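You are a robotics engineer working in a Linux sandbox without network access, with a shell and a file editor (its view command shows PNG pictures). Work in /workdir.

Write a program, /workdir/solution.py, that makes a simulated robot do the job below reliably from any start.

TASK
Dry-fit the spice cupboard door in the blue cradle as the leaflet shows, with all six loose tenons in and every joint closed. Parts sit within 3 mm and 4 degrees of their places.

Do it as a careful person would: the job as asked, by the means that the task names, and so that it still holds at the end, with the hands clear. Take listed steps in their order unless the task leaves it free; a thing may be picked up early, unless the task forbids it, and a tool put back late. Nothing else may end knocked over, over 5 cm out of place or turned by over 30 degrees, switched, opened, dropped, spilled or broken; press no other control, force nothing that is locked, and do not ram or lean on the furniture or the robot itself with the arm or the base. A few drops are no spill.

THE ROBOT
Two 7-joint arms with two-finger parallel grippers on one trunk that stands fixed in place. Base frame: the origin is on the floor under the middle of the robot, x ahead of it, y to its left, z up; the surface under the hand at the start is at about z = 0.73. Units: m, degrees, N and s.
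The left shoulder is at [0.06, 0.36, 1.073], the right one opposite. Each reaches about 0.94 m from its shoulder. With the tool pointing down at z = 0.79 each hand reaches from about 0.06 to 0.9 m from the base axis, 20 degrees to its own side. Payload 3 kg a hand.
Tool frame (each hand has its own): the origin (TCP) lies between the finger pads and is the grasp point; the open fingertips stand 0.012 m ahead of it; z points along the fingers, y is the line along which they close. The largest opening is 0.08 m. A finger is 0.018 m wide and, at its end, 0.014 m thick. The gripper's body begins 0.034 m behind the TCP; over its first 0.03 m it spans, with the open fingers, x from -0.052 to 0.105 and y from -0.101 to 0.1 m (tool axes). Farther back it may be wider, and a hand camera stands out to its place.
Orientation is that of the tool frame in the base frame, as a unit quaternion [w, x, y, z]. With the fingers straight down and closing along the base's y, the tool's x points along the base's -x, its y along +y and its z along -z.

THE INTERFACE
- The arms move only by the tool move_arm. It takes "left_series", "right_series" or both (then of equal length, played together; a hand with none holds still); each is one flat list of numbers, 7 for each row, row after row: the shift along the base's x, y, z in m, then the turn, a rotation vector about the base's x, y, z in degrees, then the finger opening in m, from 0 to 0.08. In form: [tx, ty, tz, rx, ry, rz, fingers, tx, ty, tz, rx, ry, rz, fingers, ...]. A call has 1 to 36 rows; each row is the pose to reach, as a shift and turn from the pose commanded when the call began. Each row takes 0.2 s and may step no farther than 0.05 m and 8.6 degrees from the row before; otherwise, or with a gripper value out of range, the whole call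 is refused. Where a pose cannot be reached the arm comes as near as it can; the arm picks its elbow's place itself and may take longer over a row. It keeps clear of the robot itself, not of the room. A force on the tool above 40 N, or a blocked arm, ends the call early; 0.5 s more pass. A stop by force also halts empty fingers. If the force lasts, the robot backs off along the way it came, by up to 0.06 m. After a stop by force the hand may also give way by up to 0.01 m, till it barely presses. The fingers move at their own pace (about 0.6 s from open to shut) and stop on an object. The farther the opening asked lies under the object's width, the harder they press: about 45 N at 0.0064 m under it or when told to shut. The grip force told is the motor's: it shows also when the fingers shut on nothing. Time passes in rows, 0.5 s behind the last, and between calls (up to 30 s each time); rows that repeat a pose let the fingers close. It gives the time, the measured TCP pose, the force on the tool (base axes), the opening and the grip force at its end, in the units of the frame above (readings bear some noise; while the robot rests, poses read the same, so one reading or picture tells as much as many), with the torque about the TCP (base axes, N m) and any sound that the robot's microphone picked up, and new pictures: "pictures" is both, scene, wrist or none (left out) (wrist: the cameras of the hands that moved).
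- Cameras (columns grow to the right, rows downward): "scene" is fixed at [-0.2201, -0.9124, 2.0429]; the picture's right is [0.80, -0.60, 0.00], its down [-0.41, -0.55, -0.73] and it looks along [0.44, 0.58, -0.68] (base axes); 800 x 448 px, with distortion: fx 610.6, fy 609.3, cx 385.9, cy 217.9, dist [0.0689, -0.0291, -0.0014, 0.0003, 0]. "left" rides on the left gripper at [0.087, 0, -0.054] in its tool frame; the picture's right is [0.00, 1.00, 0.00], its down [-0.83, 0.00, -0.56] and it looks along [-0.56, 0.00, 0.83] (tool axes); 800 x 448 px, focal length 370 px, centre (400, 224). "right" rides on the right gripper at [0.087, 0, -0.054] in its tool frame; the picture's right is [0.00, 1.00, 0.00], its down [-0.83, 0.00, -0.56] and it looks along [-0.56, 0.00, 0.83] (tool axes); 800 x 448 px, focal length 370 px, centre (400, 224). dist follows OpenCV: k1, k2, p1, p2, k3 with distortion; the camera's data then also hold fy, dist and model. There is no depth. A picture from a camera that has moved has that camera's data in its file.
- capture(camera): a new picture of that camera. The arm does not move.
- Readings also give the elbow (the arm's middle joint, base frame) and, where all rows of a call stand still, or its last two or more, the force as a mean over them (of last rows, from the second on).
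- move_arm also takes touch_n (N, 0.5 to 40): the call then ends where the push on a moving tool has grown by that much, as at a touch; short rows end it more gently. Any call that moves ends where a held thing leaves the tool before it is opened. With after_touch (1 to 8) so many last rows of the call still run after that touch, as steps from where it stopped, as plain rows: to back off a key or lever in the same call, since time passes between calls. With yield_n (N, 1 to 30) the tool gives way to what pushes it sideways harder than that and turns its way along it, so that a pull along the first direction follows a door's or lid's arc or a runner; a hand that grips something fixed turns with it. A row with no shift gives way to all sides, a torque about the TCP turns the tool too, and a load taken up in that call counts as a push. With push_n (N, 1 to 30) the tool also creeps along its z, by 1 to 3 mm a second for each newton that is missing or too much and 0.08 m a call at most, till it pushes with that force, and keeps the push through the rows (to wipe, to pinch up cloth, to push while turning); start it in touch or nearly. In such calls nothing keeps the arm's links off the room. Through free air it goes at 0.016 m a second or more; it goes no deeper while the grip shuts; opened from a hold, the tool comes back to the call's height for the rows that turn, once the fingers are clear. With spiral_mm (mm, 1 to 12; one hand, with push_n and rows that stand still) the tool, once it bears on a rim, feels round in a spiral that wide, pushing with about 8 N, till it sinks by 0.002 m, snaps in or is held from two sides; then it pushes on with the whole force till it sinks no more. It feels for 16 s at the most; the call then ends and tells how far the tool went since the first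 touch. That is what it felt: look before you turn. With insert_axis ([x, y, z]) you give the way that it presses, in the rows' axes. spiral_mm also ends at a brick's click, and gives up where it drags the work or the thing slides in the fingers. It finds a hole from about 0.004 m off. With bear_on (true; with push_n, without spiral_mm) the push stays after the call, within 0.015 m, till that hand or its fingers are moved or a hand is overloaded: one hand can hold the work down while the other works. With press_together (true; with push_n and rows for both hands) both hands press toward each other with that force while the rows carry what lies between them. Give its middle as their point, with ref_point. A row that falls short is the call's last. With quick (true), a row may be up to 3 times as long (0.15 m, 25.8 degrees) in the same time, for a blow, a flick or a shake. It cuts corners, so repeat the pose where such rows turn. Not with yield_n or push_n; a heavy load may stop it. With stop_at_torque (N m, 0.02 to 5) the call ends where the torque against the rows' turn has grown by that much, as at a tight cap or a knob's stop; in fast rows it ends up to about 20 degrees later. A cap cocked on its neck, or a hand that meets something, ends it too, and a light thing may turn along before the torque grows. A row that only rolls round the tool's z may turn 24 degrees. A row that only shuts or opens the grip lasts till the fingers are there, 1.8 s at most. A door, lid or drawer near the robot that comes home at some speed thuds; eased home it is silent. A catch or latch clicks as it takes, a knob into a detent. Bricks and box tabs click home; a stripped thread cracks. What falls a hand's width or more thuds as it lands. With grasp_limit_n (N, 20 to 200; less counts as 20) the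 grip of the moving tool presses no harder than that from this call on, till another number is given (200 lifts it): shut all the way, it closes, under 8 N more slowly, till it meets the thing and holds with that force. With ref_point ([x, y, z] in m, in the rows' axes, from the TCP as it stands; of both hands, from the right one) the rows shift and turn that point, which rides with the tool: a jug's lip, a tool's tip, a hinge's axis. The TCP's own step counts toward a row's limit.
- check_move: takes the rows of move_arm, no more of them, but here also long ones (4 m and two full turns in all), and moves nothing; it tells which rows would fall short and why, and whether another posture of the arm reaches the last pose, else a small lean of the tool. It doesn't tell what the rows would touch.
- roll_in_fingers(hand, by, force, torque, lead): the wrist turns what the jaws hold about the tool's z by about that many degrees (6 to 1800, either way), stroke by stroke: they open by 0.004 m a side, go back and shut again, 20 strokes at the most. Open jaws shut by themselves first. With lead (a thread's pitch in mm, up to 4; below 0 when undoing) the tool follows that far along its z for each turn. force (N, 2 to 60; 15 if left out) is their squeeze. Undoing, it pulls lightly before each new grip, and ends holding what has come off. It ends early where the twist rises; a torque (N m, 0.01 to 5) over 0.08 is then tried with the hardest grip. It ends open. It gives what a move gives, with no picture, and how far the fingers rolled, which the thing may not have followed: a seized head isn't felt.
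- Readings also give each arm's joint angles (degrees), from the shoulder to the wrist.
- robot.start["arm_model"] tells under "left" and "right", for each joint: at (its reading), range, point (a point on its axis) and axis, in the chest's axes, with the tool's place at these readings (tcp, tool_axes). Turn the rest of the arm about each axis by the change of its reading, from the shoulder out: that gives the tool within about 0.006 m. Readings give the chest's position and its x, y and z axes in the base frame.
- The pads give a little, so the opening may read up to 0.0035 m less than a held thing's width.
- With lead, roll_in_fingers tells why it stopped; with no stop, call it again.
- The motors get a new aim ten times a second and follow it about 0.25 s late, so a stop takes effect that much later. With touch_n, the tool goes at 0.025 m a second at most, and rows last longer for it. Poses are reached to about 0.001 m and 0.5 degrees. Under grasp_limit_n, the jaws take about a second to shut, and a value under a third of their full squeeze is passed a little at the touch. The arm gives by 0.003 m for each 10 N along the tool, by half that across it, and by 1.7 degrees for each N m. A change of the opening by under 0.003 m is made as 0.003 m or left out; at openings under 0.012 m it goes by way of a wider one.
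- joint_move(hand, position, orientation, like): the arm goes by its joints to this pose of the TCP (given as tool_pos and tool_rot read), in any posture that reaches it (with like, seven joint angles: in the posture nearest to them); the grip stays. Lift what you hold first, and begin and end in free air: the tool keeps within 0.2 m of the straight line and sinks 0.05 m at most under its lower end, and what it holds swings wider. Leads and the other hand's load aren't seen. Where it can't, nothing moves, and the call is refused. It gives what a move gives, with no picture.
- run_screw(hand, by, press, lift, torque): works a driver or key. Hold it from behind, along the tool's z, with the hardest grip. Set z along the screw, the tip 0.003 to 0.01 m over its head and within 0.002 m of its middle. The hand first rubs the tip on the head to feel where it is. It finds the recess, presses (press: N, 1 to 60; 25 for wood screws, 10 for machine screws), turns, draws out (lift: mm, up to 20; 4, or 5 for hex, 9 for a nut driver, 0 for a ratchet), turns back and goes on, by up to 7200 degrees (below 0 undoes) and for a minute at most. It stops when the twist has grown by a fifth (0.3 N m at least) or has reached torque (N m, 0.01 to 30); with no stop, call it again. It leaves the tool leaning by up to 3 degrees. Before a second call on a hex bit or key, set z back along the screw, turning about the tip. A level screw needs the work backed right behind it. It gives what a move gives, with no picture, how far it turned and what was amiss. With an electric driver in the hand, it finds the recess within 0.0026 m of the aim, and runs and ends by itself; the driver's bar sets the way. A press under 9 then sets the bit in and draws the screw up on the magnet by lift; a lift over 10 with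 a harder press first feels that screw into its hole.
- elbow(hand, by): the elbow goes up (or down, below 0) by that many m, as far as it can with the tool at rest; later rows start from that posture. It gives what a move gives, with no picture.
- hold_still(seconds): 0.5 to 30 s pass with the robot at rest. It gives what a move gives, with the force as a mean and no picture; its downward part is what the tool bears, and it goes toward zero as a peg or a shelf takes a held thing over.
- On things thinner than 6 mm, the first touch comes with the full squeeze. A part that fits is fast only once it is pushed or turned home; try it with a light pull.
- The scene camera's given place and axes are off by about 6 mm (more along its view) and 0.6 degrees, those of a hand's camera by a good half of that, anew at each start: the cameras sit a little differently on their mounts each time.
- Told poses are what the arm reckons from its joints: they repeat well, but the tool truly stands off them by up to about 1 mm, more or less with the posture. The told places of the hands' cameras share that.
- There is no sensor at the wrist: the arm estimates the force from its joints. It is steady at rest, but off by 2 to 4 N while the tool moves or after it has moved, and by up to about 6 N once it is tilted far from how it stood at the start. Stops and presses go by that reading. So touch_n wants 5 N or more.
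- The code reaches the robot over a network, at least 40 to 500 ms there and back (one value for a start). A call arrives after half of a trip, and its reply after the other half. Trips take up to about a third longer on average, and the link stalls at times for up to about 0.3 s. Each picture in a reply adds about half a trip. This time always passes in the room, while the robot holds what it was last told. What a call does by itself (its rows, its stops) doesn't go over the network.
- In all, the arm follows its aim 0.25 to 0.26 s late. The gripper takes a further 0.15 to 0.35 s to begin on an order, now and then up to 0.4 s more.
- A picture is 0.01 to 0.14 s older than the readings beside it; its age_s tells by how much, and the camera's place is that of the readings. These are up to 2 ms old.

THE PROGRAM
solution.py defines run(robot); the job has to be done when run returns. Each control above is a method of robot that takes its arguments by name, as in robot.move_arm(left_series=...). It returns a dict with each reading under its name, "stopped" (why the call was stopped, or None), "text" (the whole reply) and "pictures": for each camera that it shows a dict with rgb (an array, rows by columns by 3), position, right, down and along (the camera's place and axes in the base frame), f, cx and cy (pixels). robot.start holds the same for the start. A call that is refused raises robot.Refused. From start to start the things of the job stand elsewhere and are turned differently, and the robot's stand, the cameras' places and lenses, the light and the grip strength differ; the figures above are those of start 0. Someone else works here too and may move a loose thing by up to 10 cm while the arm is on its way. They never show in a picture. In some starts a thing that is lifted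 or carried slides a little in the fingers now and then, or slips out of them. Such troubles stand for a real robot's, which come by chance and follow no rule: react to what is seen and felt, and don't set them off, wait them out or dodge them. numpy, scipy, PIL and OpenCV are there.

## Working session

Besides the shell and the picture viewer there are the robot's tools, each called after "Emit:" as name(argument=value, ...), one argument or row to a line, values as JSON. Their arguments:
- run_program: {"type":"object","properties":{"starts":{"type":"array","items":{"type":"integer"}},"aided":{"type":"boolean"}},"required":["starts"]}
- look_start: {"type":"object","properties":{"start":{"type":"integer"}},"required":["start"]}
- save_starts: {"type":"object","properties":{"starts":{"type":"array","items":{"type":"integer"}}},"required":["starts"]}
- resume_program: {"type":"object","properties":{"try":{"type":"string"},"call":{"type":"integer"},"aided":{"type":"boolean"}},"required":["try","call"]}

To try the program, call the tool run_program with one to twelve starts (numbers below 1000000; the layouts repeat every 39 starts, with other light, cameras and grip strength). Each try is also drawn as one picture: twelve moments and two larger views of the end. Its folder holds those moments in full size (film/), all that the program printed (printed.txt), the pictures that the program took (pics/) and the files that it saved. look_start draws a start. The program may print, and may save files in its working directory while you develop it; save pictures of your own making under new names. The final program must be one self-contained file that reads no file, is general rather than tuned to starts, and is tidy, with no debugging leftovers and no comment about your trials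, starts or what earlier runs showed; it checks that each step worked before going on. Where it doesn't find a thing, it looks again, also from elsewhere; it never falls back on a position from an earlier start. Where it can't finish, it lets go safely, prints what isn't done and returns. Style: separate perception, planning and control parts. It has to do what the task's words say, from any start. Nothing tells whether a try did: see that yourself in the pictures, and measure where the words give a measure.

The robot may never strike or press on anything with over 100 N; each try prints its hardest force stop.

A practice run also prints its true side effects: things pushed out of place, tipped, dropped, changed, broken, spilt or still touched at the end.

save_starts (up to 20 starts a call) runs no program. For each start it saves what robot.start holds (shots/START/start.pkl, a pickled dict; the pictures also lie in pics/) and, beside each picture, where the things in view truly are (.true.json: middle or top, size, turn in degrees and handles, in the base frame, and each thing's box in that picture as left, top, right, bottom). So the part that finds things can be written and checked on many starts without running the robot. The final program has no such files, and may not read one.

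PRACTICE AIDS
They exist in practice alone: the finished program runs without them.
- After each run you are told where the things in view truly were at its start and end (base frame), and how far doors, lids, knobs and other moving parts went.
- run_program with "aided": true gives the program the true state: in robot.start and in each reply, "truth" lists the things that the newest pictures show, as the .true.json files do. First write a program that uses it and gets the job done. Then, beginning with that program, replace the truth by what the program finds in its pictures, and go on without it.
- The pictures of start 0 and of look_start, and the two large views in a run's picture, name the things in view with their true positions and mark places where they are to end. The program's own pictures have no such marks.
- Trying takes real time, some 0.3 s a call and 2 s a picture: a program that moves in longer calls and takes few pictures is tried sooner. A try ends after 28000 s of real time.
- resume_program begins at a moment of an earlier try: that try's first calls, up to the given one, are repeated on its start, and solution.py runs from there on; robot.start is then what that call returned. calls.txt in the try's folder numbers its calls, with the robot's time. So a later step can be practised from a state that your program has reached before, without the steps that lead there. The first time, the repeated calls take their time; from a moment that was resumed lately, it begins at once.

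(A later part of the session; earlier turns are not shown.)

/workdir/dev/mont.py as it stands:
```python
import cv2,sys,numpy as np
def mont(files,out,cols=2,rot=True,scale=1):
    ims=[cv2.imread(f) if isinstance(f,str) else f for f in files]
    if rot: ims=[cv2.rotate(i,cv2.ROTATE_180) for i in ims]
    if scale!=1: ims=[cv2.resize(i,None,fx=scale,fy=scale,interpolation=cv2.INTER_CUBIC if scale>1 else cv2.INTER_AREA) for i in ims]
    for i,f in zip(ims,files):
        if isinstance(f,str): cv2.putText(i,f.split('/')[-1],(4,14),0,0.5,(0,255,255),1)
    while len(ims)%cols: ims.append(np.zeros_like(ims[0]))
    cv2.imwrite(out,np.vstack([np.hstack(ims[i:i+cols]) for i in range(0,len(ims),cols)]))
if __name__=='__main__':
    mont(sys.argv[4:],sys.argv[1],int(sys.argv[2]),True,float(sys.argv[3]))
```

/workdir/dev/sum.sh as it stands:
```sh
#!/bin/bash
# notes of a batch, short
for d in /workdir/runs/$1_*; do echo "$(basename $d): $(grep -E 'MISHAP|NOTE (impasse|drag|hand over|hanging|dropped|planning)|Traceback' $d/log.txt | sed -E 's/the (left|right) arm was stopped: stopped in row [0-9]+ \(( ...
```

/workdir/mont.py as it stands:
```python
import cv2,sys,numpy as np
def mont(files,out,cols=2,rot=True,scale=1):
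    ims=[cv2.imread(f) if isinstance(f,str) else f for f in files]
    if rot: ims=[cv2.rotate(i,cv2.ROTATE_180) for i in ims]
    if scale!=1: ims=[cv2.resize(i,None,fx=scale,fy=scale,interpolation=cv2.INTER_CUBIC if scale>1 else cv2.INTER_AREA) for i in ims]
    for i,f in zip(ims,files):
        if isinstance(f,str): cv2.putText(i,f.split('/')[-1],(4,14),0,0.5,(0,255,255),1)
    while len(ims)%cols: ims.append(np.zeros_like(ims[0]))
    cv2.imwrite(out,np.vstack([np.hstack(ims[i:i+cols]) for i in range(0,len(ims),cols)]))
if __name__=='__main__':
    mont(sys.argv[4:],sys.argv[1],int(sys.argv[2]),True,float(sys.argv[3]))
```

Emit:
run_program(
  starts=[234,236,237,242,243,244,245,246,247,248,249,250],
  aided=true,
)

```text
start 234: the program ran to its end; ended at 1021 s after 496 calls; force stops 0; side effects: none; picture: runs/028_start234/film.png
truly, at the start (base frame, m): grooved stile middle [0.495, 0.06, 0.765], turned -90.0 degrees; grooved stile middle [0.565, 0.06, 0.765], turned -90.0 degrees; end rail middle [0.439, 0.0, 0.801], turned -150.0 degrees; twin groove rail middle [0.513, 0.421, 0.801], turned -59.0 degrees; end rail middle [0.793, 0.17, 0.801], turned 50.0 degrees; painted door panel middle [0.672, -0.23, 0.812], turned -90.0 degrees; painted door panel middle [0.732, -0.23, 0.812], turned -90.0 degrees; loose tenon middle [0.505, -0.185, 0.763], turned -90.0 degrees; loose tenon middle [0.505, -0.232, 0.763], turned -90.0 degrees; loose tenon middle [0.505, -0.279, 0.763], turned -90.0 degrees; loose tenon middle [0.56, -0.185, 0.763], turned -90.0 degrees; loose tenon middle [0.56, -0.232, 0.763], turned -90.0 degrees; loose tenon middle [0.56, -0.279, 0.763], turned -90.0 degrees; door cradle middle [0.685, 0.06,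 0.757], turned -90.0 degrees; door kit board middle [0.625, 0.06, 0.75], turned -90.0 degrees; cross screwdriver middle [0.88, -0.251, 0.831], turned -90.0 degrees
truly, at the end (base frame, m): grooved stile middle [0.685, 0.061, 0.773], turned -90.0 degrees; grooved stile middle [0.685, 0.061, 0.943], turned -90.0 degrees; end rail middle [0.686, -0.08, 0.858], turned 90.0 degrees; twin groove rail middle [0.686, 0.061, 0.858], turned -90.0 degrees; end rail middle [0.686, 0.202, 0.858], turned -90.0 degrees; painted door panel middle [0.685, 0.131, 0.857], turned -90.0 degrees; painted door panel middle [0.686, -0.01, 0.857], turned -90.0 degrees
truly, parts that move: way bar (green end pushed in: it drives in; red: o slides from -5 (shut) to 5 (open) mm: 5 at the start, 5 to 5 on the way, 5 at the end; electric cross screwdriver shaft turns from 0 (shut) to 360 (open) degrees: 0 at the start, 0 to 0 on the way, 0 at the end
Trying anew: test drop.
Trying anew: test drop.
Trying anew: test drop.
The door is dry-fitted in the cradle.

start 236: the program ran to its end; ended at 1004 s after 503 calls; force stops 0; side effects: none; picture: runs/028_start236/film.png
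truly, at the start (base frame, m): grooved stile middle [0.545, 0.06, 0.765], turned -90.0 degrees; grooved stile middle [0.615, 0.06, 0.765], turned -90.0 degrees; end rail middle [0.686, 0.424, 0.801], turned -158.0 degrees; twin groove rail middle [0.795, 0.385, 0.801], turned -144.0 degrees; end rail middle [0.551, 0.406, 0.801], turned 89.0 degrees; painted door panel middle [0.722, -0.23, 0.812], turned -90.0 degrees; painted door panel middle [0.782, -0.23, 0.812], turned -90.0 degrees; loose tenon middle [0.555, -0.185, 0.763], turned -90.0 degrees; loose tenon middle [0.555, -0.232, 0.763], turned -90.0 degrees; loose tenon middle [0.555, -0.279, 0.763], turned -90.0 degrees; loose tenon middle [0.61, -0.185, 0.763], turned -90.0 degrees; loose tenon middle [0.61, -0.232, 0.763], turned -90.0 degrees; loose tenon middle [0.61, -0.279, 0.763], turned -90.0 degrees; door cradle middle [0.735, 0.06, 0.757], turned -90.0 degrees; door kit board middle [0.675, 0.06, 0.75], turned -90.0 degrees; door leaflet middle [0.986, 0.122, 0.863], turned -91.0 degrees
truly, at the end (base frame, m): grooved stile middle [0.735, 0.06, 0.773], turned -90.0 degrees; grooved stile middle [0.735, 0.059, 0.943], turned -90.0 degrees; end rail middle [0.735, 0.2, 0.858], turned -90.0 degrees; twin groove rail middle [0.735, 0.059, 0.858], turned 90.0 degrees; end rail middle [0.735, -0.081, 0.858], turned 90.0 degrees; painted door panel middle [0.735, 0.13, 0.857], turned -90.0 degrees; painted door panel middle [0.735, -0.01, 0.857], turned -90.0 degrees
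truly, parts that move: way bar (green end pushed in: it drives in; red: o slides from -5 (shut) to 5 (open) mm: 5 at the start, 5 to 5 on the way, 5 at the end; electric cross screwdriver shaft turns from 0 (shut) to 360 (open) degrees: 0 at the start, 0 to 0 on the way, 0 at the end
Trying anew: test drop.
Trying anew: test drop.
Trying anew: test drop.
The door is dry-fitted in the cradle.

start 237: the program ran to its end; ended at 1333 s after 600 calls; force stops 0; side effects: none; picture: runs/028_start237/film.png
truly, at the start (base frame, m): grooved stile middle [0.445, 0.16, 0.765], turned -90.0 degrees; grooved stile middle [0.515, 0.16, 0.765], turned -90.0 degrees; end rail middle [0.563, 0.518, 0.801], turned -111.0 degrees; twin groove rail middle [0.412, 0.399, 0.801], turned 130.0 degrees; end rail middle [0.747, 0.259, 0.801], turned -66.0 degrees; painted door panel middle [0.622, -0.13, 0.812], turned -90.0 degrees; painted door panel middle [0.682, -0.13, 0.812], turned -90.0 degrees; loose tenon middle [0.455, -0.085, 0.763], turned -90.0 degrees; loose tenon middle [0.455, -0.132, 0.763], turned -90.0 degrees; loose tenon middle [0.455, -0.179, 0.763], turned -90.0 degrees; loose tenon middle [0.51, -0.085, 0.763], turned -90.0 degrees; loose tenon middle [0.51, -0.132, 0.763], turned -90.0 degrees; loose tenon middle [0.51, -0.179, 0.763], turned -90.0 degrees; door kit board middle [0.575, 0.16, 0.75], turned -90.0 degrees; door cradle middle [0.635, 0.16, 0.757], turned -90.0 degrees; electric cross screwdriver middle [0.829, -0.067, 0.889], turned -90.0 degrees
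truly, at the end (base frame, m): grooved stile middle [0.635, 0.159, 0.773], turned -90.0 degrees; grooved stile middle [0.635, 0.158, 0.943], turned -90.0 degrees; end rail middle [0.635, 0.018, 0.858], turned 90.0 degrees; twin groove rail middle [0.635, 0.159, 0.858], turned 90.0 degrees; end rail middle [0.635, 0.3, 0.858], turned -90.0 degrees; painted door panel middle [0.635, 0.23, 0.857], turned -90.0 degrees; painted door panel middle [0.635, 0.09, 0.857], turned -90.0 degrees
truly, parts that move: way bar (green end pushed in: it drives in; red: o slides from -5 (shut) to 5 (open) mm: 5 at the start, 5 to 5 on the way, 5 at the end; electric cross screwdriver shaft turns from 0 (shut) to 360 (open) degrees: 0 at the start, 0 to 0 on the way, 0 at the end
Trying anew: test drop.
Trying anew: test drop.
Trying anew: test drop.
The door is dry-fitted in the cradle.

start 242: the program ran to its end; ended at 1059 s after 560 calls; force stops 0; side effects: none; picture: runs/028_start242/film.png
truly, at the start (base frame, m): grooved stile middle [0.445, 0.01, 0.765], turned -90.0 degrees; grooved stile middle [0.515, 0.01, 0.765], turned -90.0 degrees; end rail middle [0.386, 0.26, 0.801], turned -76.0 degrees; twin groove rail middle [0.624, 0.381, 0.801], turned -148.0 degrees; end rail middle [0.734, 0.116, 0.801], turned -176.0 degrees; painted door panel middle [0.622, -0.28, 0.812], turned -90.0 degrees; painted door panel middle [0.682, -0.28, 0.812], turned -90.0 degrees; loose tenon middle [0.455, -0.235, 0.763], turned -90.0 degrees; loose tenon middle [0.455, -0.282, 0.763], turned -90.0 degrees; loose tenon middle [0.455, -0.329, 0.763], turned -90.0 degrees; loose tenon middle [0.51, -0.235, 0.763], turned -90.0 degrees; loose tenon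 middle [0.51, -0.282, 0.763], turned -90.0 degrees; loose tenon middle [0.51, -0.329, 0.763], turned -90.0 degrees; door cradle middle [0.635, 0.01, 0.757], turned -90.0 degrees; door kit board middle [0.575, 0.01, 0.75], turned -90.0 degrees; cross screwdriver middle [0.83, -0.301, 0.831], turned -90.0 degrees
truly, at the end (base frame, m): grooved stile middle [0.635, 0.009, 0.773], turned -90.0 degrees; grooved stile middle [0.635, 0.01, 0.943], turned -90.0 degrees; end rail middle [0.635, -0.131, 0.858], turned 91.0 degrees; twin groove rail middle [0.635, 0.009, 0.858], turned -90.0 degrees; end rail middle [0.635, 0.151, 0.858], turned -90.0 degrees; painted door panel middle [0.635, 0.08, 0.857], turned -90.0 degrees; painted door panel middle [0.635, -0.061, 0.857], turned -90.0 degrees
truly, parts that move: way bar (green end pushed in: it drives in; red: o slides from -5 (shut) to 5 (open) mm: 5 at the start, 5 to 5 on the way, 5 at the end
Trying anew: test drop.
Trying anew: test drop.
Trying anew: the left arm was stopped: stopped in row 5 (left hand): the held thing left the tool; the commanded pose is now the measured one.
Trying anew: test drop.
The door is dry-fitted in the cradle.

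start 243: the program ran to its end; ended at 1258 s after 648 calls; force stops 1, the hardest at 40 N; side effects: none; picture: runs/028_start243/film.png
truly, at the start (base frame, m): grooved stile middle [0.787, 0.125, 0.761], turned -96.0 degrees; grooved stile middle [0.565, 0.06, 0.765], turned -90.0 degrees; end rail middle [0.724, 0.37, 0.801], turned 52.0 degrees; twin groove rail middle [0.456, 0.334, 0.801], turned -74.0 degrees; end rail middle [0.461, 0.248, 0.801], turned 20.0 degrees; painted door panel middle [0.672, -0.23, 0.812], turned -90.0 degrees; painted door panel middle [0.732, -0.23, 0.812], turned -90.0 degrees; loose tenon middle [0.505, -0.185, 0.763], turned -90.0 degrees; loose tenon middle [0.505, -0.232, 0.763], turned -90.0 degrees; loose tenon middle [0.505, -0.279, 0.763], turned -90.0 degrees; loose tenon middle [0.56, -0.185, 0.763], turned -90.0 degrees; loose tenon middle [0.56, -0.232, 0.763], turned -90.0 degrees; loose tenon middle [0.56, -0.279, 0.763], turned -90.0 degrees; door cradle middle [0.685, 0.06, 0.757], turned -90.0 degrees; door kit board middle [0.625, 0.06, 0.75], turned -90.0 degrees; cross screwdriver middle [0.88, -0.251, 0.831], turned -90.0 degrees
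truly, at the end (base frame, m): grooved stile middle [0.685, 0.06, 0.773], turned -90.0 degrees; grooved stile middle [0.685, 0.06, 0.943], turned -90.0 degrees; end rail middle [0.685, 0.202, 0.858], turned -90.0 degrees; twin groove rail middle [0.685, 0.061, 0.858], turned -90.0 degrees; end rail middle [0.685, -0.081, 0.858], turned 90.0 degrees; painted door panel middle [0.685, 0.131, 0.857], turned -90.0 degrees; painted door panel middle [0.685, -0.01, 0.857], turned -90.0 degrees
truly, parts that move: way bar (green end pushed in: it drives in; red: o slides from -5 (shut) to 5 (open) mm: 5 at the start, 5 to 5 on the way, 5 at the end; electric cross screwdriver shaft turns from 0 (shut) to 360 (open) degrees: 0 at the start, 0 to 0 on the way, 0 at the end
Trying anew: the left arm was stopped: stopped in row 4 (left hand): the held thing left the tool; the commanded pose is now the measured one.
Trying anew: test drop.
Trying anew: test drop.
Trying anew: the right hand has met something.
Trying anew: the right hand has met something.
Trying anew: the right arm was stopped: stopped in row 18 (right hand): the force on the tool passed its limit at 40 N (the readings are from after the stop); the commanded pose is now the measured one.
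Trying anew: the right arm was stopped: stopped in row 15 (right hand): the held thing left the tool; the commanded pose is now the measured one.
Trying anew: the right arm was stopped: stopped in row 9 (right hand): the held thing left the tool; the commanded pose is now the measured one.
Trying anew: test drop.
The door is dry-fitted in the cradle.

start 244: the program ran to its end; ended at 907 s after 495 calls; force stops 0; side effects: none; picture: runs/028_start244/film.png
truly, at the start (base frame, m): grooved stile middle [0.437, 0.02, 0.761], turned 94.0 degrees; grooved stile middle [0.565, 0.11, 0.765], turned -90.0 degrees; end rail middle [0.444, 0.289, 0.801], turned -175.0 degrees; twin groove rail middle [0.698, 0.434, 0.801], turned -25.0 degrees; end rail middle [0.576, 0.326, 0.801], turned -8.0 degrees; painted door panel middle [0.675, -0.18, 0.812], turned -90.0 degrees; painted door panel middle [0.735, -0.18, 0.812], turned -90.0 degrees; loose tenon middle [0.505, -0.135, 0.763], turned -90.0 degrees; loose tenon middle [0.505, -0.182, 0.763], turned -90.0 degrees; loose tenon middle [0.505, -0.229, 0.763], turned -90.0 degrees; loose tenon middle [0.56, -0.135, 0.763], turned -90.0 degrees; loose tenon middle [0.56, -0.182, 0.763], turned -90.0 degrees; loose tenon middle [0.56, -0.229, 0.763], turned -90.0 degrees; door cradle middle [0.685, 0.11, 0.757], turned -90.0 degrees; door kit board middle [0.625, 0.11, 0.75], turned -90.0 degrees; electric cross screwdriver middle [0.879, -0.117, 0.889], turned -90.0 degrees
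truly, at the end (base frame, m): grooved stile middle [0.685, 0.109, 0.773], turned 90.0 degrees; grooved stile middle [0.685, 0.109, 0.943], turned -90.0 degrees; end rail middle [0.685, -0.032, 0.858], turned 90.0 degrees; twin groove rail middle [0.685, 0.11, 0.858], turned -90.0 degrees; end rail middle [0.686, 0.25, 0.858], turned -91.0 degrees; painted door panel middle [0.685, 0.18, 0.857], turned -90.0 degrees; painted door panel middle [0.685, 0.04, 0.857], turned -90.0 degrees
truly, parts that move: way bar (green end pushed in: it drives in; red: o slides from -5 (shut) to 5 (open) mm: 5 at the start, 5 to 5 on the way, 5 at the end; electric cross screwdriver shaft turns from 0 (shut) to 360 (open) degrees: 0 at the start, 0 to 0 on the way, 0 at the end
Trying anew: test drop.
Trying anew: test drop.
Trying anew: test drop.
The door is dry-fitted in the cradle.

start 245: the program ran to its end; ended at 1065 s after 576 calls; force stops 0; side effects: none; picture: runs/028_start245/film.png
truly, at the start (base frame, m): grooved stile middle [0.496, -0.135, 0.761], turned -90.0 degrees; grooved stile middle [0.615, -0.04, 0.765], turned -90.0 degrees; end rail middle [0.562, 0.03, 0.801], turned 135.0 degrees; twin groove rail middle [0.505, 0.24, 0.801], turned -21.0 degrees; end rail middle [0.811, 0.172, 0.801], turned 0.0 degrees; painted door panel middle [0.722, -0.33, 0.812], turned -90.0 degrees; painted door panel middle [0.782, -0.33, 0.812], turned -90.0 degrees; loose tenon middle [0.555, -0.285, 0.763], turned -90.0 degrees; loose tenon middle [0.555, -0.332, 0.763], turned -90.0 degrees; loose tenon middle [0.555, -0.379, 0.763], turned -90.0 degrees; loose tenon middle [0.61, -0.285, 0.763], turned -90.0 degrees; loose tenon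 middle [0.61, -0.332, 0.763], turned -90.0 degrees; loose tenon middle [0.61, -0.379, 0.763], turned -90.0 degrees; door cradle middle [0.735, -0.04, 0.757], turned -90.0 degrees; door kit board middle [0.675, -0.04, 0.75], turned -90.0 degrees; door leaflet middle [0.993, 0.049, 0.863], turned -89.0 degrees
truly, at the end (base frame, m): grooved stile middle [0.735, -0.039, 0.773], turned -90.0 degrees; grooved stile middle [0.735, -0.039, 0.943], turned -90.0 degrees; end rail middle [0.735, -0.179, 0.858], turned 90.0 degrees; twin groove rail middle [0.735, -0.038, 0.858], turned -90.0 degrees; end rail middle [0.736, 0.102, 0.858], turned -90.0 degrees; painted door panel middle [0.735, 0.033, 0.857], turned -90.0 degrees; painted door panel middle [0.735, -0.107, 0.857], turned -90.0 degrees
truly, parts that move: way bar (green end pushed in: it drives in; red: o slides from -5 (shut) to 5 (open) mm: 5 at the start, 5 to 5 on the way, 5 at the end; electric cross screwdriver shaft turns from 0 (shut) to 360 (open) degrees: 0 at the start, 0 to 0 on the way, 0 at the end
Trying anew: test drop.
Trying anew: the left arm was stopped: stopped in row 18 (left hand): the held thing left the tool; the commanded pose is now the measured one.
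Trying anew: test drop.
Trying anew: the right arm was stopped: stopped in row 3 (right hand): the held thing left the tool; the commanded pose is now the measured one.
The door is dry-fitted in the cradle.

start 246: the program ran to its end; ended at 1034 s after 518 calls; force stops 0; side effects: none; picture: runs/028_start246/film.png
truly, at the start (base frame, m): grooved stile middle [0.545, 0.01, 0.765], turned -90.0 degrees; grooved stile middle [0.615, 0.01, 0.765], turned -90.0 degrees; end rail middle [0.517, 0.264, 0.801], turned 87.0 degrees; twin groove rail middle [0.822, 0.213, 0.801], turned 2.0 degrees; end rail middle [0.725, 0.347, 0.801], turned 8.0 degrees; painted door panel middle [0.722, -0.28, 0.812], turned -90.0 degrees; painted door panel middle [0.782, -0.28, 0.812], turned -90.0 degrees; loose tenon middle [0.555, -0.235, 0.763], turned -90.0 degrees; loose tenon middle [0.555, -0.282, 0.763], turned -90.0 degrees; loose tenon middle [0.555, -0.329, 0.763], turned -90.0 degrees; loose tenon middle [0.61, -0.235, 0.763], turned -90.0 degrees; loose tenon middle [0.61, -0.282, 0.763], turned -90.0 degrees; loose tenon middle [0.61, -0.329, 0.763], turned -90.0 degrees; door kit board middle [0.675, 0.01, 0.75], turned -90.0 degrees; door cradle middle [0.735, 0.01, 0.757], turned -90.0 degrees; electric cross screwdriver middle [0.929, -0.217, 0.889], turned -90.0 degrees
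truly, at the end (base frame, m): grooved stile middle [0.736, 0.01, 0.773], turned -90.0 degrees; grooved stile middle [0.735, 0.01, 0.943], turned -90.0 degrees; end rail middle [0.736, -0.131, 0.858], turned 90.0 degrees; twin groove rail middle [0.736, 0.01, 0.858], turned -90.0 degrees; end rail middle [0.736, 0.151, 0.858], turned -90.0 degrees; painted door panel middle [0.736, 0.08, 0.857], turned -90.0 degrees; painted door panel middle [0.736, -0.061, 0.857], turned -90.0 degrees
truly, parts that move: way bar (green end pushed in: it drives in; red: o slides from -5 (shut) to 5 (open) mm: 5 at the start, 5 to 5 on the way, 5 at the end; electric cross screwdriver shaft turns from 0 (shut) to 360 (open) degrees: 0 at the start, 0 to 0 on the way, 0 at the end
Trying anew: test drop.
Trying anew: test drop.
Trying anew: test drop.
The door is dry-fitted in the cradle.

start 247: the program ran to its end; ended at 1393 s after 703 calls; force stops 0; side effects: none; picture: runs/028_start247/film.png
truly, at the start (base frame, m): grooved stile middle [0.27, -0.116, 0.752], turned 89.0 degrees; grooved stile middle [0.415, 0.06, 0.765], turned -90.0 degrees; end rail middle [0.312, 0.369, 0.801], turned -95.0 degrees; twin groove rail middle [0.445, 0.424, 0.801], turned -161.0 degrees; end rail middle [0.344, 0.005, 0.801], turned 74.0 degrees; painted door panel middle [0.522, -0.23, 0.812], turned -90.0 degrees; painted door panel middle [0.582, -0.23, 0.812], turned -90.0 degrees; loose tenon middle [0.355, -0.185, 0.763], turned -90.0 degrees; loose tenon middle [0.355, -0.232, 0.763], turned -90.0 degrees; loose tenon middle [0.355, -0.279, 0.763], turned -90.0 degrees; loose tenon middle [0.41, -0.185, 0.763], turned -90.0 degrees; loose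 tenon middle [0.41, -0.232, 0.763], turned -90.0 degrees; loose tenon middle [0.41, -0.279, 0.763], turned -90.0 degrees; cross screwdriver middle [0.73, -0.251, 0.831], turned -90.0 degrees; door cradle middle [0.535, 0.06, 0.757], turned -90.0 degrees; door kit board middle [0.475, 0.06, 0.75], turned -90.0 degrees
truly, at the end (base frame, m): grooved stile middle [0.535, 0.06, 0.773], turned 90.0 degrees; grooved stile middle [0.535, 0.059, 0.943], turned 90.0 degrees; end rail middle [0.535, 0.201, 0.858], turned -90.0 degrees; twin groove rail middle [0.535, 0.06, 0.858], turned 91.0 degrees; end rail middle [0.535, -0.082, 0.858], turned 90.0 degrees; painted door panel middle [0.535, 0.13, 0.857], turned -90.0 degrees; painted door panel middle [0.535, -0.012, 0.857], turned -90.0 degrees
truly, parts that move: way bar (green end pushed in: it drives in; red: o slides from -5 (shut) to 5 (open) mm: 5 at the start, 5 to 5 on the way, 5 at the end; electric cross screwdriver shaft turns from 0 (shut) to 360 (open) degrees: 0 at the start, 0 to 0 on the way, 0 at the end
Trying anew: test drop.
Trying anew: the left arm was stopped: stopped in row 4 (left hand): the held thing left the tool; the commanded pose is now the measured one.
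Trying anew: the tenon isn't where it was put.
Trying anew: test drop.
Trying anew: the left arm was stopped: stopped in row 8 (left hand): the held thing left the tool; the commanded pose is now the measured one.
Trying anew: the left arm was stopped: stopped in row 5 (left hand): the held thing left the tool; the commanded pose is now the measured one.
Trying anew: test drop.
Trying anew: the top stile isn't in its place.
The door is dry-fitted in the cradle.

start 248: the program ran to its end; ended at 799 s after 397 calls; force stops 0; side effects: none; picture: runs/028_start248/film.png
truly, at the start (base frame, m): grooved stile middle [0.495, 0.06, 0.765], turned -90.0 degrees; grooved stile middle [0.565, 0.06, 0.765], turned -90.0 degrees; end rail middle [0.684, 0.417, 0.801], turned -52.0 degrees; twin groove rail middle [0.487, 0.338, 0.801], turned -29.0 degrees; end rail middle [0.444, 0.206, 0.801], turned -127.0 degrees; painted door panel middle [0.672, -0.23, 0.812], turned -90.0 degrees; painted door panel middle [0.732, -0.23, 0.812], turned -90.0 degrees; loose tenon middle [0.505, -0.185, 0.763], turned -90.0 degrees; loose tenon middle [0.505, -0.232, 0.763], turned -90.0 degrees; loose tenon middle [0.505, -0.279, 0.763], turned -90.0 degrees; loose tenon middle [0.56, -0.185, 0.763], turned -90.0 degrees; loose tenon middle [0.56, -0.232, 0.763], turned -90.0 degrees; loose tenon middle [0.56, -0.279, 0.763], turned -90.0 degrees; door cradle middle [0.685, 0.06, 0.757], turned -90.0 degrees; cross screwdriver middle [0.88, -0.251, 0.831], turned -90.0 degrees; door kit board middle [0.625, 0.06, 0.75], turned -90.0 degrees
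truly, at the end (base frame, m): grooved stile middle [0.685, 0.06, 0.773], turned -90.0 degrees; grooved stile middle [0.565, 0.06, 0.765], turned -90.0 degrees; end rail middle [0.686, 0.201, 0.858], turned -91.0 degrees; twin groove rail middle [0.685, 0.059, 0.858], turned -89.0 degrees; end rail middle [0.685, -0.081, 0.858], turned 90.0 degrees; painted door panel middle [0.685, 0.13, 0.857], turned -90.0 degrees; painted door panel middle [0.685, -0.011, 0.857], turned -90.0 degrees; loose tenon middle [0.613, -0.056, 0.759], turned -90.0 degrees; loose tenon middle [0.686, 0.2, 0.92], turned -91.0 degrees; loose tenon middle [0.685, 0.06, 0.92], turned -90.0 degrees
truly, parts that move: way bar (green end pushed in: it drives in; red: o slides from -5 (shut) to 5 (open) mm: 5 at the start, 5 to 5 on the way, 5 at the end
Trying anew: test drop.
Trying anew: test drop.
Trying anew: no way is seen to get the upper right tenon into place.
Trying anew: no way is seen to get the upper right tenon into place.
Not done: no way is seen to get the upper right tenon into place; the upper right tenon isn't fitted; the top stile isn't fitted.

start 249: the program ran to its end; ended at 1065 s after 569 calls; force stops 0; side effects: none; picture: runs/028_start249/film.png
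truly, at the start (base frame, m): grooved stile middle [0.545, -0.004, 0.765], turned 90.0 degrees; grooved stile middle [0.615, 0.01, 0.765], turned -90.0 degrees; end rail middle [0.787, 0.342, 0.801], turned 101.0 degrees; twin groove rail middle [0.526, 0.201, 0.801], turned 160.0 degrees; end rail middle [0.506, 0.267, 0.801], turned -59.0 degrees; painted door panel middle [0.725, -0.28, 0.812], turned -90.0 degrees; painted door panel middle [0.785, -0.28, 0.812], turned -90.0 degrees; loose tenon middle [0.555, -0.235, 0.763], turned -90.0 degrees; loose tenon middle [0.555, -0.282, 0.763], turned -90.0 degrees; loose tenon middle [0.555, -0.329, 0.763], turned -90.0 degrees; loose tenon middle [0.61, -0.235, 0.763], turned -90.0 degrees; loose tenon middle [0.61, -0.282, 0.763], turned -90.0 degrees; loose tenon middle [0.61, -0.329, 0.763], turned -90.0 degrees; door kit board middle [0.675, 0.01, 0.75], turned -90.0 degrees; door cradle middle [0.735, 0.01, 0.757], turned -90.0 degrees
truly, at the end (base frame, m): grooved stile middle [0.735, 0.009, 0.773], turned 90.0 degrees; grooved stile middle [0.735, 0.01, 0.943], turned -90.0 degrees; end rail middle [0.735, 0.15, 0.858], turned -90.0 degrees; twin groove rail middle [0.735, 0.009, 0.858], turned 91.0 degrees; end rail middle [0.735, -0.131, 0.858], turned 91.0 degrees; painted door panel middle [0.735, 0.081, 0.857], turned -90.0 degrees; painted door panel middle [0.735, -0.06, 0.857], turned -90.0 degrees
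truly, parts that move: way bar (green end pushed in: it drives in; red: o slides from -5 (shut) to 5 (open) mm: 5 at the start, 5 to 5 on the way, 5 at the end
Trying anew: test drop.
Trying anew: the right arm was stopped: stopped in row 18 (right hand): the held thing left the tool; the commanded pose is now the measured one.
Trying anew: test drop.
Trying anew: the right arm was stopped: stopped in row 4 (right hand): the held thing left the tool; the commanded pose is now the measured one.
Trying anew: test drop.
The door is dry-fitted in the cradle.

start 250: the program ran to its end; ended at 1152 s after 576 calls; force stops 0; side effects: none; picture: runs/028_start250/film.png
truly, at the start (base frame, m): grooved stile middle [0.545, 0.06, 0.765], turned -90.0 degrees; grooved stile middle [0.615, 0.06, 0.765], turned -90.0 degrees; end rail middle [0.496, 0.128, 0.801], turned 124.0 degrees; twin groove rail middle [0.769, 0.315, 0.801], turned 131.0 degrees; end rail middle [0.495, 0.31, 0.801], turned 103.0 degrees; painted door panel middle [0.722, -0.23, 0.812], turned -90.0 degrees; painted door panel middle [0.782, -0.23, 0.812], turned -90.0 degrees; loose tenon middle [0.555, -0.185, 0.763], turned -90.0 degrees; loose tenon middle [0.555, -0.232, 0.763], turned -90.0 degrees; loose tenon middle [0.555, -0.279, 0.763], turned -90.0 degrees; loose tenon middle [0.61, -0.185, 0.763], turned -90.0 degrees; loose tenon middle [0.61, -0.232, 0.763], turned -90.0 degrees; loose tenon middle [0.61, -0.279, 0.763], turned -90.0 degrees; door kit board middle [0.675, 0.06, 0.75], turned -90.0 degrees; door cradle middle [0.735, 0.06, 0.757], turned -90.0 degrees; electric cross screwdriver middle [0.929, -0.167, 0.889], turned -90.0 degrees
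truly, at the end (base frame, m): grooved stile middle [0.735, 0.061, 0.773], turned -90.0 degrees; grooved stile middle [0.735, 0.061, 0.943], turned -90.0 degrees; end rail middle [0.736, -0.08, 0.858], turned 90.0 degrees; twin groove rail middle [0.735, 0.061, 0.858], turned 90.0 degrees; end rail middle [0.735, 0.202, 0.858], turned -90.0 degrees; painted door panel middle [0.735, 0.131, 0.857], turned -90.0 degrees; painted door panel middle [0.736, -0.01, 0.857], turned -90.0 degrees
truly, parts that move: way bar (green end pushed in: it drives in; red: o slides from -5 (shut) to 5 (open) mm: 5 at the start, 5 to 5 on the way, 5 at the end; electric cross screwdriver shaft turns from 0 (shut) to 360 (open) degrees: 0 at the start, 0 to 0 on the way, 0 at the end
Trying anew: test drop.
Trying anew: test drop.
Trying anew: test drop.
Trying anew: the left arm was stopped: stopped in row 1 (left hand): the held thing left the tool; the commanded pose is now the measured one.
The door is dry-fitted in the cradle.
```

```bash
cd /workdir && dev/sum.sh 028 | cut -c1-420; grep -E "===|MISHAP|NOTE|search" runs/028_start248/log.txt | cut -c1-190 | sed -n 3,9p; grep -n "def replay_plan" -A22 dev/load.py
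```

```text
028_start234:  84 test drop|189 test drop|404 test drop| top tries 1
028_start236:  86 test drop|196 test drop|413 test drop| top tries 1
028_start237:  86 test drop|186 test drop|398 test drop|413 planning 10s |415 === drag top stile|435 planning 20s |438 === drag top stile|457 planning 8s |459 === drag top stile|520 hand over top stile to top stile| top tries 2
028_start242:  87 test drop|104 planning 36s |104 === drag tenon|130 hand over tenon to lower middle tenon|227 test drop|440 the held thing left the tool|470 test drop| top tries 1
028_start243:  38 the held thing left the tool|112 test drop|136 hand over tenon to lower middle tenon|236 test drop|259 the right hand has met something|262 the right hand has met something|265 the force on the tool passed its limit at 40 N (the readings are from after the stop)|299 hand over end rail to right rail|445 the held thing left the tool|500 the held thing left the tool|554 test drop|590 hanging end|592 dr
028_start244:  86 test drop|187 test drop|411 test drop| top tries 1
028_start245:  92 test drop|117 the held thing left the tool|140 hand over tenon to lower middle tenon|242 test drop|267 hand over end rail to right rail|466 the held thing left the tool|501 hanging end|514 dropped False| top tries 2
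028_start246:  90 test drop|111 hand over tenon to lower middle tenon|213 test drop|425 test drop| top tries 1
028_start247:  88 test drop|105 planning 11s |112 the held thing left the tool|130 planning 11s |146 the tenon isn't where it was put|170 hand over tenon to lower middle tenon|266 test drop|293 the held thing left the tool|317 hand over end rail to right rail|508 the held thing left the tool|538 test drop|563 hand over top stile to top stile|603 the top stile isn't in its place|630 hand over top stile to top stile| t
028_start248:  83 test drop|184 test drop|365 planning 4s none|365 no way is seen to get the upper right tenon into place|379 planning 4s none|379 no way is seen to get the upper right tenon into place|394 planning 4s none|394 impasse no way is seen to get the upper right tenon into place| top tries 
028_start249:  89 test drop|112 hand over tenon to lower middle tenon|113 the held thing left the tool|137 hand over tenon to lower middle tenon|234 test drop|315 the held thing left the tool|476 test drop| top tries 1
028_start250:  87 test drop|204 test drop|262 hand over end rail to right rail|467 test drop|489 the held thing left the tool| top tries 1
 52 === tenon at [-180. -245.   24.] -> lower left tenon [  0. 141.  56.] by left tool [-90.   0.   0.] grasp [ 0.   0.  15.7] open 30/8/8 cost 0.0  clock 148.1 real 351
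 75 === tenon at [-180.2 -292.3   24. ] -> lower middle tenon [ 0.  0. 56.] by left tool [-89.9   0.    0.2] grasp [ 0.   0.  15.7] open 30/8/8 cost 0.0  clock 184.2 real 395
 81 NOTE test drop tenon at [ -73.  -117.3  117.7]
 83 MISHAP test drop
 83 NOTE recover tenon held [('l', array([ -72., -117.,  133.]), 0.0)] clock 199.6
100 search 7 views 17s [('tenon', [-72.0, -116.0, 20.0], 91, 0, ' err[ 0.4 -0.4  0.2] yaw+1 tilt0')] missing []
100 === tenon at [-125.1 -244.9   24. ] -> lower middle tenon [ 0.  0. 56.] by left tool [-89.7  -0.    0.2] grasp [ 0.   0.  15.7] open 30/8/8 cost 0.5  clock 232.6 real 448
59:def replay_plan(run,i):
60-    p=run.log['plans'][i]; sc=Scene(); sc.missing=[]; sc.leaflet.pose=Pose(*p['leaflet']); sc.parts=[]; loose=[]
61-    for k,pose,play,l in p['parts']:
62-        play=next((x for x in (STANDING,LYING) if np.array_equal(x,play)),play); sc.parts.append(Body(k,Pose(*pose),play))
63-        if l: loose.append(sc.parts[-1])
64-    cal={h:Calibration(Pose()) for h in HANDS}
65-    for h in HANDS: cal[h].kit=Pose(*p['kits'][h])
66-    steps=leaflet_steps(); allseats=[s for st in steps for s in st]
67-    for s in allseats: s.part=next((b for b in sc.parts if b not in loose and s.takes(b)),None)
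68-    return sc,Planner(sc,{h:Reach(run.log['start'],h) for h in HANDS},cal),[s for s in allseats if s.name in p['seats']],loose
```

```bash
cd /workdir && awk '$1>=215 && $1<=330 && $1+0==$1 || /^        / && p {print; p=($1+0==$1)?1:p; next} {p=0}' runs/028_start243/log.txt | grep -v "push\|low:" | cut -c1-200 | grep -B14 -A6 "met something\|its limit" | head -80
```

```text
234 NOTE test drop end rail at [-119.3   36.9  224.1]
235    !! None None ['heard: thud, thud']
235    grip 32 gap 31.9 force 0.1
236    grip 0 gap 0.0 force 25.3
236 MISHAP test drop
236 NOTE recover end rail held [('l', array([-120.,   36.,  273.]), 0.0)] clock 480.9
237    grip 0 gap 0.0 force 26.0
238    grip 12 gap 12.0 force 0.0
241    truth new: end rail [-81. 136.  26.] -9.0 90
251 search 6 views 10s [('end rail', [-82.0, 136.0, 27.0], -9, 90, ' err[-0.6 -0.   0.9] yaw+0 tilt90')] missing []
253 === end rail at [-81.6 136.   26.9] -> a free spot [-220.   60.   24.] by right tool [ 89.5 -18.3 -25.9] grasp [-25.4   0.   31.2] open 57/35/20 cost 12.8  clock 522.6 real 962
255 look r tcp[-105.9  171.4   90.5] arm[-0.1  0.   0.1] kit 622/0.88
        end rail 169/0.97 at[-81.  136.3  25.6] moved[ 1.4  0.   0.4 -0.1 -0.1  1.1] err[ 0.   0.3 -0.4] yaw+0 tilt90
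257    grip 0 gap 28.6 force 33.1
259 MISHAP the right hand has met something
259 NOTE recover end rail held [('r', array([-84., 166.,  85.]), 21.2)] clock 534.9
260    grip 0 gap 21.2 force 33.5
262 MISHAP the right hand has met something
262 NOTE recover end rail held [('r', array([-262.,   66.,   85.]), 19.5)] clock 544.8
263    grip 0 gap 19.3 force 32.6
265    !! stopped in row 18 (right hand): the force on the tool passed its limit at 40 N (the readings are from after the stop); the commanded pose is now the measured one None ['stopped in row 18 (ri
265 MISHAP the right arm was stopped: stopped in row 18 (right hand): the force on the tool passed its limit at 40 N (the readings are from after the stop); the commanded pose is now the measured one
265 NOTE recover end rail held [('r', array([-179.,   59.,   78.]), 19.5)] clock 555.3
266    grip 0 gap 19.3 force 33.5
269 look r tcp[-251.    59.6   78.4] arm[ 0.2  0.8 -2.4] kit 294/0.98
        SLID HELD end rail 200/0.90 at[-200.6   59.3   27.6] moved[ 25.6   0.1 -19.   -0.  -25.   -0.1] err[ 50.4  -1.7 -20.4] yaw+1 tilt65
271 look r tcp[-287.8   59.7   53.6] arm[ 0.2  0.9 -2.7] kit 227/1.00
        SLID HELD end rail 231/0.84 at[-249.2   59.7   28.5] moved[ 13.6   0.1   6.8  -0.  -25.1  -0. ] err[25.8 -1.3  1.5] yaw+18 tilt90
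```

```bash
cd /workdir && awk '$1+0==$1{p=($1>=545 && $1<=625)} p' runs/028_start247/log.txt | grep -v "low:" | cut -c1-180 | head -70; echo; awk '$1+0==$1{p=($1>=494 && $1<=530)} p' runs/028_start245/log.txt | grep -v "low:" | cut -c1-150 | head -50
```

```text
555 search 7 views 14s [('top stile', [-140.0, -0.0, 29.0], 90, 90, ' err[-0.4 -0.2  0.7] yaw-0 tilt90')] missing []
558 === top stile at [-140.4   -0.2   28.7] -> the other hand [-210.   -62.9  330. ] by right tool [89.7 20.   0.4] grasp [50.   5.6  0. ] open 67/45/45 cost 3.8  clock 1122.7 real
560 look r tcp[-138.6   49.3   79.3] arm[ 0.3 -1.3 -0.4] kit 348/0.72
        top stile 216/1.00 at[-140.1   -0.2   28.9] moved[-0.   0.2  0.3  0.1  0.  -0. ] err[-0.1 -0.2  0.9] yaw-0 tilt90
562    grip 0 gap 45.0 force 22.9
563 NOTE hand over top stile to top stile at [-210.   -62.9  330. ] axes [-0.   0.7 -0.7] [-0.  -0.7 -0.7]
569    catch top stile 194/0.99 moved [-4.9 -1.9  1.  -2.6  0.2  0.1]  err[ 2.4  2.4 -1. ] yaw-0 tilt44
571    catch top stile 184/0.99 moved [ 0.   0.  -0.9 -0.2 -0.3  0. ]  err[ 2.5  1.8 -1.7] yaw-0 tilt44
573    grip 0 gap 20.4 force 22.8
574    grip 57 gap 57.0 force 0.0
581 look l tcp[ -0.    0.6 259.2] arm[ 0.5  0.6 -1.2] kit 447/0.98
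        HELD top stile 217/0.99 at[  0.    0.6 249.6] moved[ 0.  -0.   0.2  0.   0.   0. ] err[ 0.  -3.4  1.6] yaw-0 tilt0
583 look r tcp[-169.  -240.9  401.9] arm[0.2 0.3 0.1] kit 579/0.87
        HELD top stile 131/0.80 at[ -0.2   4.2 248.2] moved[ 3.6  0.3 -1.2 -0.7  0.2 -0.1] err[-0.2  0.2  0.2] yaw-0 tilt0
585 look l tcp[  0.1  -3.4 238.8] arm[ 0.9  1.  -1.2] kit 418/0.91
        HELD top stile 203/0.99 at[ -0.   -3.4 229.3] moved[-0.  -0.   0.3  0.  -0.   0. ] err[-0.  -3.4  2.3] yaw-0 tilt1
586 look r tcp[-168.9 -241.   401.9] arm[0.3 0.2 0.2] kit 579/0.86
        HELD top stile 125/0.82 at[ -0.5  -0.7 227.8] moved[ 2.7  0.4 -1.2 -0.4  0.4 -0.3] err[-0.5 -0.7  0.8] yaw-0 tilt1
587    push 8.0 -> 16.4 off [ 1.5 -0.6] F[-3.8, 0.8, 22.3] at [ 0.1 -2.8]
588    push -3.0 -> 7.9 off [ 1.1 -1. ] F[0.1, 1.5, 27.9] at [ 0.1 -2.8]
589    push 7.4 -> 8.0 off [-0.2  0.6] F[1.7, -2.5, 1.7] at [ 0.1 -2.8]
590    grip 32 gap 31.8 force 0.0
592    grip 0 gap 19.6 force 22.7
593    push -3.0 -> 6.6 off [ 0.9 -0.6] F[1.7, 0.3, 25.1] at [-0.3  3.9]
594    push 6.1 -> 6.5 off [-0.6 -0.3] F[1.3, -1.6, 3.5] at [-0.3  3.9]
595 PRESSED top stile proud 6.6
597    push -3.0 -> 5.8 off [ 0.3 -0.5] F[0.1, -0.5, 24.0] at [-0.3  9.9]
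598    push -5.9 -> 3.8 off [-0.5 -0.6] F[0.6, -0.2, 23.5] at [-0.5 10.2]
599    push -8.9 -> -0.9 off [-1.1 -0.4] F[2.0, -1.6, 20.4] at [-0.1 10.4]
600    push -12.9 -> -0.9 off [-0.1 -0.4] F[-0.2, -2.1, 29.6] at [ 0.5 10.4]
601    push -14.1 -> -4.6 off [-0.3 -0.2] F[2.0, -0.7, 24.5] at [ 0.  10.3]
602    push -5.1 -> -4.6 off [-0.5  0.2] F[1.8, -0.1, 3.2] at [-0.3  9.9]
603 MISHAP the top stile isn't in its place
603 NOTE recover top stile  [('l', array([ -0.,  10., 258.]), 20.0), ('r', array([-169., -241.,  402.]), 57.0)] clock 1205.9
604    grip 32 gap 32.0 force 0.1
606    grip 69 gap 69.0 force 0.1
623 search 7 views 17s [('top stile', [-1.0, 5.0, 224.0], 90, 179, ' err[0.  0.4 0.7] yaw+0 tilt1')] missing []
625 === top stile at [ -1.    5.4 223.7] -> the other hand [-150.   -62.9  240. ] by right tool [89.9 10.  -0.9] grasp [25.   0.  -9.9] open 42/20/20 cost 1.1  clock 1264.5 real 17

495 look l tcp[-240.   168.5  401.9] arm[-0.2  0.5  0.3] kit 768/0.86
        SLID HELD top stile 168/0.87 at[  1.1   3.3 248.5] moved[ 2.5 -0.2 -1.6 -0.4  0.   0.1] err[ 0.1 -0.7  0.5] yaw-0 tilt0
497 look r tcp[ -0.1  -0.7 238.8] arm[ 0.9 -0.7 -1.6] kit 386/0.98
        HELD top stile 218/1.00 at[ -0.1  -1.2 229.9] moved[-0.  -0.1 -0.3  0.   0.1 -0. ] err[-0.1 -3.2  1.9] yaw-0 tilt179
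498 look l tcp[-240.   168.7  401.6] arm[-0.1  0.5  0.5] kit 775/0.87
        SLID HELD top stile 159/0.92 at[  0.6   1.3 228.2] moved[ 2.5 -0.8 -2.  -0.3  0.2 -0.1] err[ 0.6 -0.7  0.2] yaw-0 tilt179
499    push 8.0 -> 9.8 off [ 0.3 -0.9] F[-0.1, -2.0, 2.5] at [-0.9 -0.7]
500    push -3.0 -> 9.4 off [ 1.1 -2. ] F[-2.0, -3.1, 17.1] at [-0.9 -0.7]
501    push 8.9 -> 9.7 off [-0.2 -0.3] F[-0.6, -1.3, 0.3] at [-0.9 -0.7]
501 NOTE hanging end
502 look r tcp[ -1.   -1.  224.9] arm[ 0.9 -0.8 -1.7] kit 388/0.99
        HELD top stile 218/1.00 at[ -1.   -1.3 215.9] moved[-0.  -0.1 -0.3  0.  -2.1 -0. ] err[ 0.  -3.3  1.9] yaw-0 tilt177
503    push -7.0 -> 0.1 off [-0.2 -0.9] F[0.1, 0.4, 9.1] at [-0.4  0.4]
504    push -7.0 -> 0.1 off [-0.3 -1. ] F[0.0, 0.1, 8.0] at [-0.5 -0.6]
505    push -7.0 -> 0.3 off [-0.1 -1.2] F[-1.3, 0.1, 10.5] at [0.3 1.2]
506    push -7.0 -> 0.2 off [ 0.4 -1.5] F[-0.1, 0.3, 8.1] at [-1.4  0.6]
507    push -7.0 -> -0.4 off [-0.2 -1.4] F[-1.8, 0.9, 7.9] at [ 0.4 -1.1]
508    push -7.0 -> 0.5 off [-0.2 -1.1] F[-0.2, 1.0, 10.3] at [-0.3  2.5]
509    push -7.0 -> -0.3 off [-0. -1.] F[0.4, 1.4, 8.7] at [-1.4 -1.3]
510    push -7.0 -> 0.7 off [-0.1 -1.1] F[-0.8, 0.2, 11.4] at [1.2 0.5]
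511    push -7.0 -> 0.4 off [ 0.1 -1.4] F[1.3, 0.0, 10.3] at [-1.7  2.1]
512    push -7.0 -> -0.5 off [-0.2 -0.7] F[-1.0, 2.1, 10.6] at [-0.2 -2.5]
513    push -7.0 -> 0.3 off [-0.8 -1.6] F[-0.8, -0.7, 11.2] at [0.7 2.9]
514    push -7.0 -> -0.3 off [ 0.5 -1.6] F[1.0, 0.5, 10.0] at [-2.3 -0.3]
514 NOTE dropped False
515    push 26.0 -> 25.1 off [ 0.2 -0.3] F[-1.4, 0.0, -1.2] at [-0.9 -0.7]
516 look r tcp[ -0.7  -0.7 240.8] arm[ 0.5 -0.9 -1.7] kit 384/0.99
        HELD top stile 218/1.00 at[ -0.7  -1.2 231.9] moved[-0.   0.   0.1 -0.  -0.2  0. ] err[ 0.3 -3.2  1.9] yaw-0 tilt177
517 look l tcp[-240.   168.7  401.6] arm[-0.1  0.4  0.5] kit 774/0.86
        SLID HELD top stile 166/0.93 at[  0.1   1.4 230.1] moved[ 2.6 -0.8 -1.9 -0.4 -0.3 -0.1] err[ 1.1 -0.6  0.1] yaw-0 tilt177
518    push 8.0 -> 7.5 off [ 0.1 -0.7] F[-0.8, 1.4, 0.0] at [-1.6 -0.4]
519    push -3.0 -> 0.3 off [-0.5 -0.9] F[0.4, 0.7, 3.4] at [-1.6 -0.4]
520    push -0.2 -> 0.1 off [ 0.2 -0.6] F[-0.2, 0.8, -0.5] at [-1.6 -0.4]
521    grip 32 gap 32.0 force 0.1
523    grip 0 gap 0.0 force 32.2
524    push -3.0 -> 1.5 off [-0.8 -0.4] F[-0.4, 0.9, 10.0] at [-0.1 -3.7]
525    push -8.5 -> 1.4 off [-1.5 -0.7] F[-0.7, 1.4, 16.9] at [ 0.4 -3.4]
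526    push -11.9 -> 1.3 off [-1.8 -1. ] F[-1.2, 0.9, 20.9] at [ 1.  -3.2]
527    push -14.1 -> 1.3 off [-1.9 -1.2] F[-1.9, 0.3, 25.8] at [ 1.4 -2.9]
528    push 0.8 -> 1.5 off [-0.6 -0.4] F[-1.0, 0.8, 3.8] at [-0.1 -3.7]
529 PRESSED top stile proud 1.3
```

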